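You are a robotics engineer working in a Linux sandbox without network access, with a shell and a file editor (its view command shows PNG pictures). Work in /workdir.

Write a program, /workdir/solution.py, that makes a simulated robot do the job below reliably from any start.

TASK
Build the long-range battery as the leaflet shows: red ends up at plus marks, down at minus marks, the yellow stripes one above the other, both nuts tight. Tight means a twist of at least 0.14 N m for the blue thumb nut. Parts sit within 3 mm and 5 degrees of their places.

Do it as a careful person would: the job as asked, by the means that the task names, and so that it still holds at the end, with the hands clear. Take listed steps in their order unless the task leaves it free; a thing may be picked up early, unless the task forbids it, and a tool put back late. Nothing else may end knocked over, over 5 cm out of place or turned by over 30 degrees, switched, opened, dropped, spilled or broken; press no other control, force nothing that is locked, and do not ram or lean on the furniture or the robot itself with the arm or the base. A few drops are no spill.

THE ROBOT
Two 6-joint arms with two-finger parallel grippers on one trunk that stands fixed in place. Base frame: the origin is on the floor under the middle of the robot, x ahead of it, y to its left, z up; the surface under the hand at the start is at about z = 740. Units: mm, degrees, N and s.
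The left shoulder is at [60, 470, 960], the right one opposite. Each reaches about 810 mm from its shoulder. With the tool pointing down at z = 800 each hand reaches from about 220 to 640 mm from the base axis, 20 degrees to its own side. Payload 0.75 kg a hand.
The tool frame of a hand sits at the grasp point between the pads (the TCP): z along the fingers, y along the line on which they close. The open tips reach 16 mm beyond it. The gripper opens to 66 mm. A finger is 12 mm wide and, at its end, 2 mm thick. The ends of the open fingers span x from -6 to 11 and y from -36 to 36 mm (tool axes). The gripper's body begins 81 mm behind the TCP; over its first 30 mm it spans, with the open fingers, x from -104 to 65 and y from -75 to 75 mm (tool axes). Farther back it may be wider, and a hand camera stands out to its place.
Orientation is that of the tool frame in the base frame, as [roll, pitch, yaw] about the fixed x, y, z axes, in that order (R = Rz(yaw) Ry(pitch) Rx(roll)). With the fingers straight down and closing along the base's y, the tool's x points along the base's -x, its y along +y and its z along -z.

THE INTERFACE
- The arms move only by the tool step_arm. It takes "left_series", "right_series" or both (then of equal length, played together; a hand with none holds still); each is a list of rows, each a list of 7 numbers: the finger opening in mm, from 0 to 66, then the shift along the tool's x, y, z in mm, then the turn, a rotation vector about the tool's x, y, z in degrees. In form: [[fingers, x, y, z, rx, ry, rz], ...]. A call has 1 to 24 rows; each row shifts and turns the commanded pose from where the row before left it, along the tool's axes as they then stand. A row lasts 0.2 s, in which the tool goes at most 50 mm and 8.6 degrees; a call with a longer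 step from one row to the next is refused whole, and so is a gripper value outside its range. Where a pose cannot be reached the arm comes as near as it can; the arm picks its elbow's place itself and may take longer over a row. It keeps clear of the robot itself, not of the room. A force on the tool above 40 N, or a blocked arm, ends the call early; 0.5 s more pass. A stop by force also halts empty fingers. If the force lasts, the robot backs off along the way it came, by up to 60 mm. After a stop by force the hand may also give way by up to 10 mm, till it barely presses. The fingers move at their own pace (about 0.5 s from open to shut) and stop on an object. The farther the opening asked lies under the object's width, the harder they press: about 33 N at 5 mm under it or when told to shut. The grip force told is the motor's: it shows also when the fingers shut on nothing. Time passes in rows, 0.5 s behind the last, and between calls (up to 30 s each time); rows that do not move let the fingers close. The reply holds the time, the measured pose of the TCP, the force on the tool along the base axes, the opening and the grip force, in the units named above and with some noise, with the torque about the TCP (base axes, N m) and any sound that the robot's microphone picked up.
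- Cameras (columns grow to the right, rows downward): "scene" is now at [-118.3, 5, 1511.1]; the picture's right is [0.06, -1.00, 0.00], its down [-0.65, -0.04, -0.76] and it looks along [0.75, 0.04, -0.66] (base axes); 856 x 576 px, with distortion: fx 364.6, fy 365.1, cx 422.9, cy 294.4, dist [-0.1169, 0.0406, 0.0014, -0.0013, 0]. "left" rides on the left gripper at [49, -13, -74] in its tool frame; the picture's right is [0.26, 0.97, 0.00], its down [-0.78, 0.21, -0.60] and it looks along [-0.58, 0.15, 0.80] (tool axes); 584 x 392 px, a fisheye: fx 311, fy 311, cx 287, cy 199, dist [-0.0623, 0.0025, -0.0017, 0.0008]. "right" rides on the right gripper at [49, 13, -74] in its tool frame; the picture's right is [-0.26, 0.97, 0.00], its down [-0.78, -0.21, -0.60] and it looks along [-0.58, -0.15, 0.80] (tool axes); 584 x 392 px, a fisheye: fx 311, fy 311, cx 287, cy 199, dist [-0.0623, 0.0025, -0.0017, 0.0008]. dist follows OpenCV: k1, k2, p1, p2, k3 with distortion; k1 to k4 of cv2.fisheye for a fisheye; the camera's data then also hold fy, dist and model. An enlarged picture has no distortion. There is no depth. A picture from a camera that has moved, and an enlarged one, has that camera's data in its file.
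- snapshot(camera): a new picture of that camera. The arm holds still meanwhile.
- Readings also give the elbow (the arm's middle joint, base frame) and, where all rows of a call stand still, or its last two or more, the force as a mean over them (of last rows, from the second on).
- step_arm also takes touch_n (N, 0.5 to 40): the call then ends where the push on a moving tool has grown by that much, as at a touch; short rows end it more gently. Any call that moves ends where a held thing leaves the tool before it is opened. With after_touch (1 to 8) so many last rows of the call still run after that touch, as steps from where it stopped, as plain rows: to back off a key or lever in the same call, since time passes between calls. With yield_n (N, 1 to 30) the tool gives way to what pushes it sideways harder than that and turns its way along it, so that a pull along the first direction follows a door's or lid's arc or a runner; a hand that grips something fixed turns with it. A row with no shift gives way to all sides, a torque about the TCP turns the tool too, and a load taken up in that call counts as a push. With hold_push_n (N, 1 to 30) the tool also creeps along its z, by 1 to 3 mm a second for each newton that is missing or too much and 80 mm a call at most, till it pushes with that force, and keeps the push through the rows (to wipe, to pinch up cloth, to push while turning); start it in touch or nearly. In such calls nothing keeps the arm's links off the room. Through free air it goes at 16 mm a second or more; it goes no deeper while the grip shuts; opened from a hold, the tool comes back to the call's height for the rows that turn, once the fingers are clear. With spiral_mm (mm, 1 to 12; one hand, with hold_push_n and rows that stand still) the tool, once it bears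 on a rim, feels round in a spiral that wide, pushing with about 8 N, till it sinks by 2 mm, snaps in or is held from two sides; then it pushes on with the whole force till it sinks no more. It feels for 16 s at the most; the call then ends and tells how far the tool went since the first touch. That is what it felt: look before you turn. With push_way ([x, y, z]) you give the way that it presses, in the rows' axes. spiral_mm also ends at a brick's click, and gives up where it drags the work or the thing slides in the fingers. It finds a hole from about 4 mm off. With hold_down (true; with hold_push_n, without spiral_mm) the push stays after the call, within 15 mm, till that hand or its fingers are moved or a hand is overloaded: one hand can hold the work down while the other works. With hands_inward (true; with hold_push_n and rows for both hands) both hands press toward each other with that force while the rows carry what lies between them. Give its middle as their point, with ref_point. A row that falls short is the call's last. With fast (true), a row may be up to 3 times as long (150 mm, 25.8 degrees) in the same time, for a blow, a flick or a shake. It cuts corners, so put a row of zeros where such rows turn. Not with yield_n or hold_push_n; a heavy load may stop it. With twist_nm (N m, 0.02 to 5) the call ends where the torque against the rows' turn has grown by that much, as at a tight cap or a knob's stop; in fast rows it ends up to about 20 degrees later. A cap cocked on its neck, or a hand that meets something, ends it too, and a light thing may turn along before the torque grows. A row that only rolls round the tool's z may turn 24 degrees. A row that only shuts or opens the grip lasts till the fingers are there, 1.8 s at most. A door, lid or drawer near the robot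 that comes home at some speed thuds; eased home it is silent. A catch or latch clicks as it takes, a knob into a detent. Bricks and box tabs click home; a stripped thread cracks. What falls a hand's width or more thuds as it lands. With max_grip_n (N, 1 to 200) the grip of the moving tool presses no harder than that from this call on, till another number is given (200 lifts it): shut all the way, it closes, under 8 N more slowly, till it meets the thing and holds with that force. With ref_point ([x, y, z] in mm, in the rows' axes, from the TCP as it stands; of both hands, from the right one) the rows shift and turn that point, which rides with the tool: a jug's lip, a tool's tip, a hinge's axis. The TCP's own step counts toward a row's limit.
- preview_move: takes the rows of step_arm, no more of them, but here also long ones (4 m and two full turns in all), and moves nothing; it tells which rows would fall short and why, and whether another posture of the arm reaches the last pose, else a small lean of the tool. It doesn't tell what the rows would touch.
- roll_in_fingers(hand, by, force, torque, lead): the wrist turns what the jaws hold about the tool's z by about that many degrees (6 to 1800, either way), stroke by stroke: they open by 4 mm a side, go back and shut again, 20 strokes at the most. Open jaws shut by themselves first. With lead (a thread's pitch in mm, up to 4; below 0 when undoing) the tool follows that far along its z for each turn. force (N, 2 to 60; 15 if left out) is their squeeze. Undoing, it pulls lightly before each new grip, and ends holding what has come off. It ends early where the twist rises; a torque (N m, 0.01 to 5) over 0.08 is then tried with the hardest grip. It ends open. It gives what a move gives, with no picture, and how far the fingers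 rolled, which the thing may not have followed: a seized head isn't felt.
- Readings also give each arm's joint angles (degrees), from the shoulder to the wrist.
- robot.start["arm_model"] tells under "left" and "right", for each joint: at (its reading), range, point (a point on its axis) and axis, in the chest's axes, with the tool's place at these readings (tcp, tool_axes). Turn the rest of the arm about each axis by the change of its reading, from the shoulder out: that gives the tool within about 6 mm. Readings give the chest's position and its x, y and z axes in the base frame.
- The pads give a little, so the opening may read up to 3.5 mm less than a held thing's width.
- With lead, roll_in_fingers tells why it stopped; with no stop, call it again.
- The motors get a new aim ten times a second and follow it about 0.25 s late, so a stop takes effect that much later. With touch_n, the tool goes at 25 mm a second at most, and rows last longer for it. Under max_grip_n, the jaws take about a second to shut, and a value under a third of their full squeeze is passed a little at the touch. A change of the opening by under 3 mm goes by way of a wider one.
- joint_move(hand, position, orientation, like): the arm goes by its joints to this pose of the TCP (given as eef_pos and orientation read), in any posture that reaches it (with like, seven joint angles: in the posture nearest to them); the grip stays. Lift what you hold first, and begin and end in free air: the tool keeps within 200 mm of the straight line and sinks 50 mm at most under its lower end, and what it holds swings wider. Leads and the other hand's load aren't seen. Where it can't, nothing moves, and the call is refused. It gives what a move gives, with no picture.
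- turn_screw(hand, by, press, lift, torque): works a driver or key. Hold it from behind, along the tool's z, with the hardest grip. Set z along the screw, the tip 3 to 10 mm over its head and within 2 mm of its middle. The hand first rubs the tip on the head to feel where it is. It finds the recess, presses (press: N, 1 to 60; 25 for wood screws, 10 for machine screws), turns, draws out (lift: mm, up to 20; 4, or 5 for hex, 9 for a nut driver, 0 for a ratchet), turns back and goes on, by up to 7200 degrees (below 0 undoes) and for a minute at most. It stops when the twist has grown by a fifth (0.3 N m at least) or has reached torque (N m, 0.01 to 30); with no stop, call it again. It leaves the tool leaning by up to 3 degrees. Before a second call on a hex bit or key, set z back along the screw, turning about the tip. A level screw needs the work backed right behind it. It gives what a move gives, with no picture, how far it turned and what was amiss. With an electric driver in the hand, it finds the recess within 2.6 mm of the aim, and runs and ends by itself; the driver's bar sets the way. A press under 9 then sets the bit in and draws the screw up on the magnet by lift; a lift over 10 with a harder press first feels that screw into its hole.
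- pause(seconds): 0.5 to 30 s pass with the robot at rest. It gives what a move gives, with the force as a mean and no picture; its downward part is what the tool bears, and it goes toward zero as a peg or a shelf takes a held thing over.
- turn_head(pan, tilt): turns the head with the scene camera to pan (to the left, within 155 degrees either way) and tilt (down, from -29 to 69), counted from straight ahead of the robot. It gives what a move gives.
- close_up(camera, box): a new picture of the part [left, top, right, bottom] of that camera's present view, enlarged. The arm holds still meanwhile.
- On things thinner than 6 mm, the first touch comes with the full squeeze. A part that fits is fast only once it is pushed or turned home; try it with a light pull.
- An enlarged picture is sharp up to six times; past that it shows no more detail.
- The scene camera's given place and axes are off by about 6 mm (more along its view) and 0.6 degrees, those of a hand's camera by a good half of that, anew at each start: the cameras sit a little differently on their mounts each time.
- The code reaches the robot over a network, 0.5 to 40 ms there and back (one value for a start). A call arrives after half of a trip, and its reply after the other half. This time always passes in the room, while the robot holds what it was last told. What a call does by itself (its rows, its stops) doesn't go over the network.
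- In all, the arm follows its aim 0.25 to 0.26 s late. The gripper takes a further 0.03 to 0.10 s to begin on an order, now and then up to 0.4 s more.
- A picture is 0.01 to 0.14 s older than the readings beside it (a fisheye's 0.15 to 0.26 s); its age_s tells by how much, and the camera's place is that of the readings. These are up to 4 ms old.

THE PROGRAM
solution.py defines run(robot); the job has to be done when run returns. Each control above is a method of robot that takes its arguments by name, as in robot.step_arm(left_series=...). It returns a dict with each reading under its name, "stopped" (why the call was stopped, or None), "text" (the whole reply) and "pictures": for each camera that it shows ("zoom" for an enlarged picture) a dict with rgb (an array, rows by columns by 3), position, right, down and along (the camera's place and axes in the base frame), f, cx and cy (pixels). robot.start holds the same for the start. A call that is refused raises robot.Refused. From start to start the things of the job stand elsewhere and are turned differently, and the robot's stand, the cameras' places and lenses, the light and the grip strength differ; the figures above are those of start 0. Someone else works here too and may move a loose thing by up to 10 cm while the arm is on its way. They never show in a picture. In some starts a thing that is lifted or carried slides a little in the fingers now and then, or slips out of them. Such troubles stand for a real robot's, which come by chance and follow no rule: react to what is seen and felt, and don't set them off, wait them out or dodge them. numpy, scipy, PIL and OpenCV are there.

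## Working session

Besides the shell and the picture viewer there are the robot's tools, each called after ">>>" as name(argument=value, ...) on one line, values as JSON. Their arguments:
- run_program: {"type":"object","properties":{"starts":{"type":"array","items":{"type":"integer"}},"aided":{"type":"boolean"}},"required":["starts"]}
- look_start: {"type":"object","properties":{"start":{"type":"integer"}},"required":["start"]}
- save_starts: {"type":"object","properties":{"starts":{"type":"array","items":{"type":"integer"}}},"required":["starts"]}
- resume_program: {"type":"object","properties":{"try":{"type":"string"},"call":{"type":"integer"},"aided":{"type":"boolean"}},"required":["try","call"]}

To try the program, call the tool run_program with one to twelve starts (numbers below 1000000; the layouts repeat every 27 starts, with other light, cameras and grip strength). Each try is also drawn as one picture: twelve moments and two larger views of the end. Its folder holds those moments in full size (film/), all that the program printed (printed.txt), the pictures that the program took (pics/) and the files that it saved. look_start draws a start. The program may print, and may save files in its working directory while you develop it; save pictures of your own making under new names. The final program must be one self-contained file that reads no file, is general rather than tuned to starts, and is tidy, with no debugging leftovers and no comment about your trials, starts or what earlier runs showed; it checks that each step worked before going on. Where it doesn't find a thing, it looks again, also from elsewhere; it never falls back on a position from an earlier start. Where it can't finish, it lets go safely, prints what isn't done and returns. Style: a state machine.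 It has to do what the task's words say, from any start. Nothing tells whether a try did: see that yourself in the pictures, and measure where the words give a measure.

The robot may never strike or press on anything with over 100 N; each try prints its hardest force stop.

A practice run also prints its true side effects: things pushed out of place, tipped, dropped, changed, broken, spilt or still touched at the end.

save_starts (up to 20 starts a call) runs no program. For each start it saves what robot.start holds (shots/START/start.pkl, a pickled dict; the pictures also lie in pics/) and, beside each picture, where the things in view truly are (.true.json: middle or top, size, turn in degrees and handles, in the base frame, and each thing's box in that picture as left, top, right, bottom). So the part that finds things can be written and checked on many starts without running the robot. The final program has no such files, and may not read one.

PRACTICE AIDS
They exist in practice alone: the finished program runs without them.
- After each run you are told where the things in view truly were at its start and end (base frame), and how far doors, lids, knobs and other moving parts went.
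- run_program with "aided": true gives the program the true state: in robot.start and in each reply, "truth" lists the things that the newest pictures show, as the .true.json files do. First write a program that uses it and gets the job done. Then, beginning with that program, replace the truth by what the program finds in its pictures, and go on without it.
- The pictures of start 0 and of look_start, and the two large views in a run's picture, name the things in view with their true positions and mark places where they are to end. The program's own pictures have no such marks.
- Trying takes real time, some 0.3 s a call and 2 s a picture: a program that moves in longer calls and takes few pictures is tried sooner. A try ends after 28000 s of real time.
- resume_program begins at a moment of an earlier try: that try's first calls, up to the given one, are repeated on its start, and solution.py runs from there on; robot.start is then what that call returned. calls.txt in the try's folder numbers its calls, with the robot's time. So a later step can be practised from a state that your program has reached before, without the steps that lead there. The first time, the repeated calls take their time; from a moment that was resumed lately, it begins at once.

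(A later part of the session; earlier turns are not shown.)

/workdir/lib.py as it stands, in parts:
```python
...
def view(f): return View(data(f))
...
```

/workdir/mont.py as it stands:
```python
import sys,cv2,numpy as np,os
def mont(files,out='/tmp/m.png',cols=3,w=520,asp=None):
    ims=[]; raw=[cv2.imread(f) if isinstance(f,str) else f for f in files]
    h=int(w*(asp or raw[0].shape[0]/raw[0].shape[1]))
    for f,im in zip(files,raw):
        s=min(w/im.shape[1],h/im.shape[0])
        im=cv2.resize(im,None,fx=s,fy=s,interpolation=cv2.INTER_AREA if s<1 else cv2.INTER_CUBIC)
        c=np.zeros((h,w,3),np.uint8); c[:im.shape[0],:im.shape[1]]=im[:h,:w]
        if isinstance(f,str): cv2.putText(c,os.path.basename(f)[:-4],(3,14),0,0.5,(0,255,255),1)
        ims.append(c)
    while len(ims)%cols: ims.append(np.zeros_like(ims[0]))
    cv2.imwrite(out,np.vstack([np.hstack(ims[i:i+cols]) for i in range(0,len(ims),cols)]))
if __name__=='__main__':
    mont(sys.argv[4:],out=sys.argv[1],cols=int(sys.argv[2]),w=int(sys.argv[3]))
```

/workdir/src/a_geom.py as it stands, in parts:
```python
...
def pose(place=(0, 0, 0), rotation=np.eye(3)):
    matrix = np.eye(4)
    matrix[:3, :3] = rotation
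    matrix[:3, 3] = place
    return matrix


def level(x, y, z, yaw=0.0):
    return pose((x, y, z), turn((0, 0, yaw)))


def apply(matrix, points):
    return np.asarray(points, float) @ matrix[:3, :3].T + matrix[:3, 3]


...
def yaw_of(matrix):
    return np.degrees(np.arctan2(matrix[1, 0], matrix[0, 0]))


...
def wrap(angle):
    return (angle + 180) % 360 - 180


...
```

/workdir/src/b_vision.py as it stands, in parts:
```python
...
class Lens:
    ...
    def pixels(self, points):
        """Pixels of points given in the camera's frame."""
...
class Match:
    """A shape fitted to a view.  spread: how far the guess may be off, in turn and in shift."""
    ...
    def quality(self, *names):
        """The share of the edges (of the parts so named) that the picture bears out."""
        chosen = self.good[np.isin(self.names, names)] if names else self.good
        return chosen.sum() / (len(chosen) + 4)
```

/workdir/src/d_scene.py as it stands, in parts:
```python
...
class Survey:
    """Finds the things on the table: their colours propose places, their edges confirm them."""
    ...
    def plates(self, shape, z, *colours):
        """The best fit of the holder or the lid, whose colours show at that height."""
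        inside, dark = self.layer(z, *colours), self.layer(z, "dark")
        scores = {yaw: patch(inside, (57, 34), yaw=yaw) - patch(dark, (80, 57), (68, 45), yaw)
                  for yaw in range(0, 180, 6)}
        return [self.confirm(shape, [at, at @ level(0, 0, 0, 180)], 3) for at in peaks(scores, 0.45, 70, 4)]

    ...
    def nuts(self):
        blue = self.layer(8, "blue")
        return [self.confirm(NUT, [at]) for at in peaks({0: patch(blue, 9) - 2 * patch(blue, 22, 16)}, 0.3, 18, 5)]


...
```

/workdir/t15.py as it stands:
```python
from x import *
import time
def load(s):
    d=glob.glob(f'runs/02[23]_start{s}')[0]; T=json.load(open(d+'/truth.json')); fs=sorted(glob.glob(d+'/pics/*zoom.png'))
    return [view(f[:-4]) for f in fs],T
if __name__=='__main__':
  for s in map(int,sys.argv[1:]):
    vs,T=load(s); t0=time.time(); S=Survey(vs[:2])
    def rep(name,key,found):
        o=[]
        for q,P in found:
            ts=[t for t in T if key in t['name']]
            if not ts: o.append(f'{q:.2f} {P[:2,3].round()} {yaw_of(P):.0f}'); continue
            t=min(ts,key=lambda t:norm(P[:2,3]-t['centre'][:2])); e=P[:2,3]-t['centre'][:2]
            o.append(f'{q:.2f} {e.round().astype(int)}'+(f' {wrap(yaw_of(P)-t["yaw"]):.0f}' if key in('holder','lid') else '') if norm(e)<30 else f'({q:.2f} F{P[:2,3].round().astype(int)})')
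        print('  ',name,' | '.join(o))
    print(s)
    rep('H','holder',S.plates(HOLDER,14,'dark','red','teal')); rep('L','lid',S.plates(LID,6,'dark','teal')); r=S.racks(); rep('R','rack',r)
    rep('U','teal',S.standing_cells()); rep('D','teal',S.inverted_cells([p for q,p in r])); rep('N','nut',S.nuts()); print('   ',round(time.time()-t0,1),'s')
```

```bash
cd /workdir && cat > t16.py <<'E'
from t15 import *
for s in range(14):
    vs,T=load(s); S=Survey(vs[:2]); o=[]
    for shape,z,cs,key,names,zv in ((HOLDER,14,('dark','red','teal'),'holder',('mark','stud'),vs[2]),(LID,6,('dark','teal'),'lid',('hole','plug','stripe'),vs[3])):
        q,P=max(S.plates(shape,z,*cs),key=lambda r:r[0]); t=[t for t in T if key in t['name']][0]
        if abs(wrap(yaw_of(P)-t['yaw']))>90: P=P@level(0,0,0,180)
        w=min(vs[:2],key=lambda view:np.abs(view.pixels(apply(inv(view.frame), P[:3, 3])) / view.size - 0.5).max())
        for v in (w,zv):
            ms=[Match(v,shape,inv(v.frame)@P@level(0,0,0,f),(.1,.1,3,5,5,.1),9) for f in (0,180)]
            o.append(' '.join(f'{m.quality():.2f}/{m.quality(*names):.2f}' for m in ms))
    print(s,' | '.join(o))
E
python3 t16.py; grep -h "see\|aim\|dip\|seat\|rel" runs/013_start5/printed.txt | cut -c1-150 | head -60; cut -c1-170 runs/014_start5/printed.txt
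```

```text
0 0.77/0.71 0.68/0.12 | 0.81/0.85 0.68/0.13 | 0.90/0.46 0.62/0.00 | 0.86/0.55 0.58/0.00
1 0.93/0.77 0.61/0.12 | 0.74/0.82 0.42/0.09 | 0.86/0.92 0.76/0.00 | 0.73/0.85 0.55/0.00
2 0.92/0.79 0.57/0.12 | 0.61/0.82 0.32/0.14 | 0.66/0.87 0.53/0.00 | 0.45/0.88 0.40/0.00
3 0.71/0.75 0.71/0.20 | 0.56/0.54 0.51/0.21 | 0.86/0.61 0.86/0.00 | 0.72/0.59 0.62/0.00
4 0.77/0.79 0.72/0.26 | 0.81/0.97 0.70/0.21 | 0.82/0.58 0.83/0.00 | 0.68/0.89 0.55/0.00
5 0.82/0.75 0.61/0.18 | 0.82/0.90 0.59/0.15 | 0.91/0.94 0.78/0.00 | 0.76/0.93 0.51/0.00
6 0.92/0.75 0.60/0.12 | 0.95/0.86 0.60/0.12 | 0.89/0.90 0.79/0.00 | 0.80/0.96 0.59/0.00
7 0.72/0.84 0.65/0.17 | 0.62/0.83 0.53/0.19 | 0.78/0.57 0.75/0.00 | 0.79/0.59 0.76/0.00
8 0.91/0.79 0.56/0.12 | 0.97/0.92 0.58/0.15 | 0.91/0.71 0.64/0.00 | 0.86/0.78 0.60/0.00
9 0.96/0.88 0.61/0.21 | 0.97/0.94 0.59/0.16 | 0.89/0.69 0.60/0.00 | 0.86/0.77 0.59/0.00
10 0.68/0.77 0.54/0.20 | 0.47/0.67 0.38/0.13 | 0.71/0.32 0.77/0.00 | 0.48/0.37 0.58/0.00
11 0.86/0.89 0.55/0.38 | 0.70/0.71 0.46/0.31 | 0.89/0.79 0.78/0.00 | 0.61/0.78 0.55/0.00
12 0.93/0.81 0.60/0.17 | 0.97/0.92 0.59/0.16 | 0.89/0.57 0.61/0.00 | 0.91/0.85 0.61/0.00
13 0.76/0.64 0.50/0.24 | 0.33/0.44 0.21/0.11 | 0.79/0.89 0.57/0.00 | 0.54/0.85 0.38/0.00
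 see cal 0.8 [396.1  107.5  730.56] yaw 11.52 axis [-1.6  3.5]
 see cal 0.77 [395.42 112.7  737.83] yaw 8.77 axis [0.37 0.86]
 see cal 0.81 [396.06 113.68 739.61] yaw 9.71 axis [0.17 0.1 ]
 see cal 0.84 [402.13 121.31 738.02] yaw 4.47 axis [-1.6  -3.56]
 see cal 0.94 [395.77 111.9  739.97] yaw 8.71 axis [0.07 0.12]
 see cal 0.92 [395.65 111.18 740.34] yaw 8.46 axis [-0.18  0.13]
 see cell 0.93 [433.99 -93.02 815.44] yaw -0.0 axis [0.02 0.03]
 see held 0.81 [434.23 -91.92 919.67] yaw -0.23 axis [-0.86 -0.14]
 see holder 0.92 [396.34 112.43 740.  ] yaw 8.82 axis [ 0.05 -0.02]
 see holder 0.87 [396.13 112.07 739.98] yaw 8.75 axis [0.08 0.03]
   aim [1.  1.  2.4 0.8 0.5] [0.44 0.6 ] [0.52 0.62]
dip -1.3061789108431867 [-1.6   1.21 12.72]
seat [ 0.64 -0.35  6.23]
 see cell 0.93 [501.85  44.04 741.21] yaw 144.0 axis [-0.   -0.08]
 see held 0.65 [501.4   44.89 846.57] yaw 143.91 axis [1.42 0.25]
 see holder 0.79 [396.05 113.2  739.67] yaw 8.96 axis [ 0.07 -0.04]
 see holder 0.84 [396.18 113.34 739.84] yaw 8.89 axis [ 0.14 -0.07]
   aim [1.4 2.  1.4 1.4 2.1 0.9 0.9 0.9 1.6 1.1 1.1 0.8] [0.45 0.48] [0.49 0.72]
 see holder 0.85 [394.75 114.5  739.34] yaw 9.02 axis [ 0.36 -0.35]
   aim [1.5 1.2 0.7 1.  0.9 1.5 1.  0.8 1.6 1.6 1.1 2. ] [0.36 0.47] [0.48 0.68]
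 see holder 0.88 [396.25 113.5  739.9 ] yaw 8.79 axis [-0.01 -0.16]
   aim [1.4 0.5] [0.36 0.47] [0.46 0.73]
dip 1.855773017174215 [-1.16  0.31 15.78]
seat [-0.3  -0.1   5.04]
 see cell 0.93 [370.39 440.26 741.58] yaw 26.0 axis [-0.05 -0.3 ]
 see held 0.75 [370.87 440.36 853.46] yaw 26.13 axis [-0.03 -0.01]
 see holder 0.81 [395.91 113.63 739.65] yaw 9.07 axis [ 0.1  -0.02]
 see holder 0.85 [395.82 113.6  739.64] yaw 9.09 axis [ 0.1  -0.07]
   aim [1.  1.1 0.2] [0.36 0.47] [0.53 0.73]
dip 7.248852490554555 [ 1.59 -2.34 21.29]
 see holder 0.85 [395.82 113.64 739.68] yaw 9.1 axis [ 0.06 -0.1 ]
   aim [2.5 0.7 0.5] [0.43 0.47] [0.53 0.73]
 see holder 0.85 [395.67 113.35 739.95] yaw 9.14 axis [ 0.1 -0.1]
   aim [0.5] [0.43 0.47] [0.53 0.73]
dip 6.991183224474639 [ 2.42 -2.18 21.04]
 see holder 0.85 [395.61 113.52 739.64] yaw 9.09 axis [ 0.08 -0.06]
   aim [0.5] [0.43 0.47] [0.53 0.73]
dip 0.06460898742363952 [-0.12  0.52 14.09]
seat [0.29 0.24 5.23]
 see cell 0.95 [434.11  -7.61 815.74] yaw 0.0 axis [0.03 0.11]
 see held 0.69 [434.55  -9.26 921.11] yaw -0.11 axis [0.33 0.94]
 see holder 0.77 [396.02 113.78 739.75] yaw 9.16 axis [ 0.08 -0.08]
 see holder 0.84 [396.02 113.81 739.8 ] yaw 9.14 axis [ 0.09 -0.05]
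   aim [1.2 1.7 2.6 1.4 1.6 1.3 0.6 2.3 1.3 0.3] [0.38 0.25] [0.49 0.94]
 see holder 0.84 [395.61 113.73 739.73] yaw 9.09 axis [ 0.2  -0.13]
   aim [0.3] [0.38 0.25] [0.49 0.94]
dip -0.0766324728061818 [-0.27  0.25 13.86]
seat [0.41 0.12 4.87]
 see cell 0.82 [615.29 121.44 815.76] yaw 0.0 axis [0.05 0.13]
 see held 0.84 [615.93 122.11 921.67] yaw -0.07 axis [-1.04 -0.96]
 see holder 0.84 [395.82 113.36 739.77] yaw 9.14 axis [0.08 0.01]
 see holder 0.86 [395.64 113.32 739.99] yaw 9.14 axis [0.09 0.04]
   aim [0.7 0.7 1.3 1.4 0.4] [0.38 0.25] [0.48 0.88]
dip 0.9446948999329834 [-1.08  0.81 14.89]
seat [0.24 0.3  6.43]
 see lid 0.96 [546.72 456.99 740.82] yaw -78.43 axis [-0.03 -0.21]
err [-0.97  0.67 -1.38]
 # 6 t 240.6 [545.64 457.56 767.61] F [-3.4, 0.6, 3.9] M [-0.21, -0.18, -0.03] g 35.1 31.3 e [ 0.01  0.56  0.33 -0.1  -0.17  0.38] 
 see heldlid 0.97 [545.26 455.78 888.36] yaw -78.42 axis [0.23 0.07]
[ -50.83   53.03   47.72   11.31   93.73 -147.96] [ -50.83   55.48   51.44   11.32   87.61 -148.77]
 see full 0.8 [395.81 114.01 739.59] yaw 8.83 axis [0.14 0.36]
 see heldlid 0.86 [397.7  114.17 832.46] yaw 9.03 axis [0.02 0.72]
 see full 0.48 [395.47 115.31 739.25] yaw 8.87 axis [0.16 0.15]
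   aim [1.  1.5 1.8 2.1 2.1 1.5 1.7 1.7 0.7 1.4 1.  1.4] [0.38 1.3 ] [0.57 0.75]
rel [-0.29  0.03 -0.01] [ 1.5  -0.77 92.07]
dip 0.8777803032363636 [ 0.23  0.48 -0.14] [ 0.44 -1.48 81.86]
seat [-0.27  0.09 -0.14] [ 0.51 -1.74 75.31]
 # 29 t 270.5 [396.66 113.26 841.44] F [1.8, -2.4, 0.5] M [0.02, 0.07, -0.04] g 35.1 32.2 e [-0.03 -0.02  0.98  0.38 -0.43 -0.5 ] 
[{'name': 'blue thumb nut', 'centre': [402.0, -199.0, 747.0], 'size': [19.0, 19.0, 14.0], 'yaw': 153.0, 'tilt': 0, 'foot_top_z': [740.0, 754.0]}, {'name': 'blue thumb nut
 see nut 0.62 [ 404.98 -198.42  741.05] yaw 153.0 axis [-0.04 -0.01]
[-0.24 -0.46 -0.95]
 # 41 t 288.5 [ 405.33 -198.66  759.15] F [-4.6, -2.7, 1.5] M [-0.07, 0.03, -0.02] g 17.4 31.7 e [-0.22  0.54 -0.31 -0.15 -0.12 -0.08] 
 see heldnut 0.73 [ 406.17 -197.38  888.56] yaw 153.27 axis [-0.38  0.16]
[[ 0.42  0.91  0.01 -1.84]
 [ 0.91 -0.42  0.01 -0.45]
 [ 0.01  0.   -1.   20.13]
 [ 0.    0.    0.    1.  ]]
 see nut 0.0 [304.3   21.93 741.09] yaw 153.0 axis [-0.04 -0.01]
   aim [2.5 1.5 1.6 0.6 0.8 3.  2.  1.2 1.  0.6 2.  0.4] [0.36 1.11] [0.72 0.47]
[-0.51 -0.02 -0.57]
 # 65 t 331.8 [304.12  21.99 759.52] F [-3.2, 4.9, 1.3] M [-0.08, -0.03, 0.04] g 0.0 24.8 e [ 0.01  0.57  0.08  0.06 -0.15 -0.35] 
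 see heldnut 0.0 [304.49  22.71 891.5 ] yaw 152.63 axis [ 0.03 -0.18]
[[ 0.82 -0.58  0.   -0.18]
 [-0.58 -0.82 -0.    0.15]
 [ 0.   -0.   -1.   18.43]
 [ 0.    0.    0.    1.  ]]
STATE 67
```

```bash
cd /workdir && grep -h "stopped in" runs/*/printed.txt | cut -c1-200 | sed 's/row [0-9]*/row N/' | sort | uniq -c | sort -rn | head; python3 - <<'E'
from t15 import *
ims=[]
for s in (0,5,10,13):
    vs,T=load(s); S=Survey(vs[:2])
    for q,P in S.nuts()[:2]:
        v=vs[1]; m=Match(v,NUT,inv(v.frame)@P,(.1,.1,.1,5,5,.1),9); c=v.pixels(m.pose[:3,3]).astype(int)
        im=v.rgb[c[1]-30:c[1]+20,c[0]-25:c[0]+25,::-1].clip(0,255).astype(np.uint8); im=cv2.resize(im,None,fx=6,fy=6,interpolation=cv2.INTER_CUBIC)
        for p,g in zip(m.edges.pixels,m.good): cv2.circle(im,tuple(((p-c+(25,30)+.5)*6).astype(int)),2,(0,255,0) if g else (0,0,255),-1)
        ims.append(im)
mont(ims,cols=4,w=300)
E
```

```text
      2  stopped in row N (left hand): it sank and bears again, or is held from two sides; the commanded pose is now the measured one
      1 turn 98 533.9 j6 -25.8 e [-0.1   1.32  0.21 -0.    0.17 -0.08] Mz -0.18 Fz -2.4 g 17.4 [-0.24 -0.26 87.44] [([445.0, 139.0, 825.0], 152.0), ([398.0, 124.0, 784.0], 8.0)] stopped in row N (left hand):
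      1 stopped in row N (left hand): the torque grew by the amount asked; the commanded pose is now the measured one
      1 stopped in row N (left hand): the held thing left the tool; the commanded pose is now the measured one
      1 spiral # 40 t 75.8 [401.72  90.85 814.76] F [-0.8, 0.5, 2.0] M [-0.02, 0.08, -0.02] g 20.0 32.0 e [ 0.11 -1.32  0.44  0.43  2.41 -0.17] stopped in row N (left hand): it sank and bears again, or is hel
      1 spiral # 24 t 38.8 [401.59  89.02 814.79] F [-1.8, 1.0, 3.5] M [-0.05, 0.03, -0.02] g 20.0 32.4 e [ 0.29 -0.98 -0.42 -0.3   3.28  0.54] stopped in row N (left hand): it sank and bears again, or is hel
```

View /tmp/m.png

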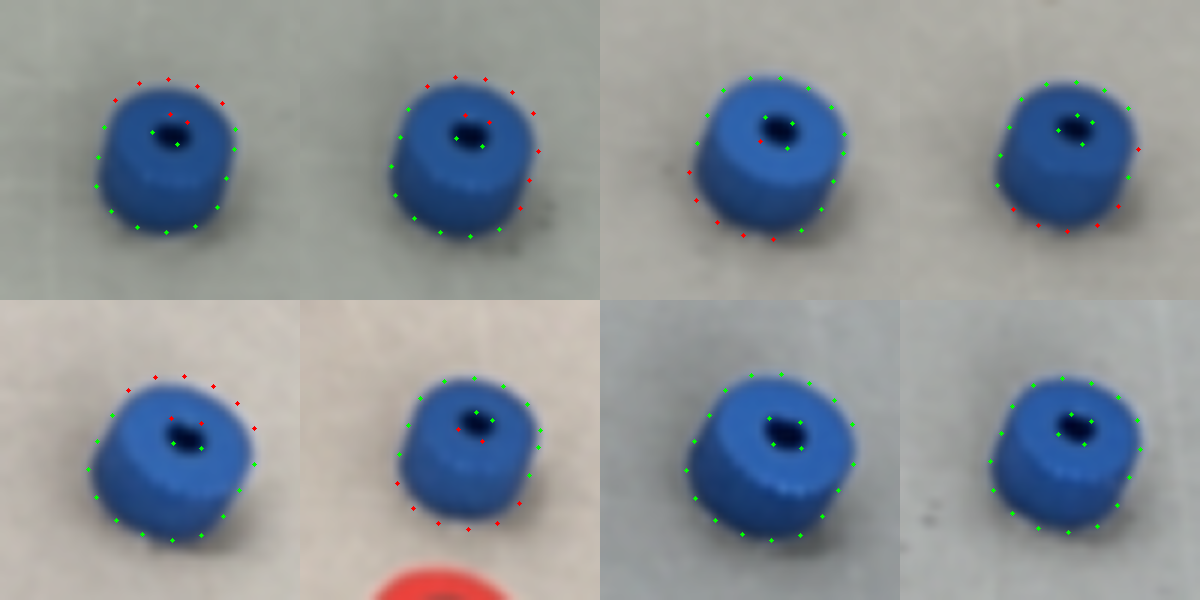

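```bash
cd /workdir && ls runs/01[4-9]_start5/*nut*.png; python3 mont.py /tmp/m.png 3 584 $(ls runs/01[4589]_start5/*nut*.png | head -9)
```

```text
runs/014_start5/o06_nut.png
runs/014_start5/o07_heldnut.png
runs/014_start5/o08_nut.png
runs/014_start5/o09_heldnut.png
runs/015_start5/o01_nut.png
runs/015_start5/o02_heldnut.png
runs/016_start5/o01_nut.png
runs/016_start5/o02_heldnut.png
runs/019_start5/o01_nut.png
runs/019_start5/o02_heldnut.png
runs/019_start5/o03_nut.png
runs/019_start5/o04_heldnut.png
```

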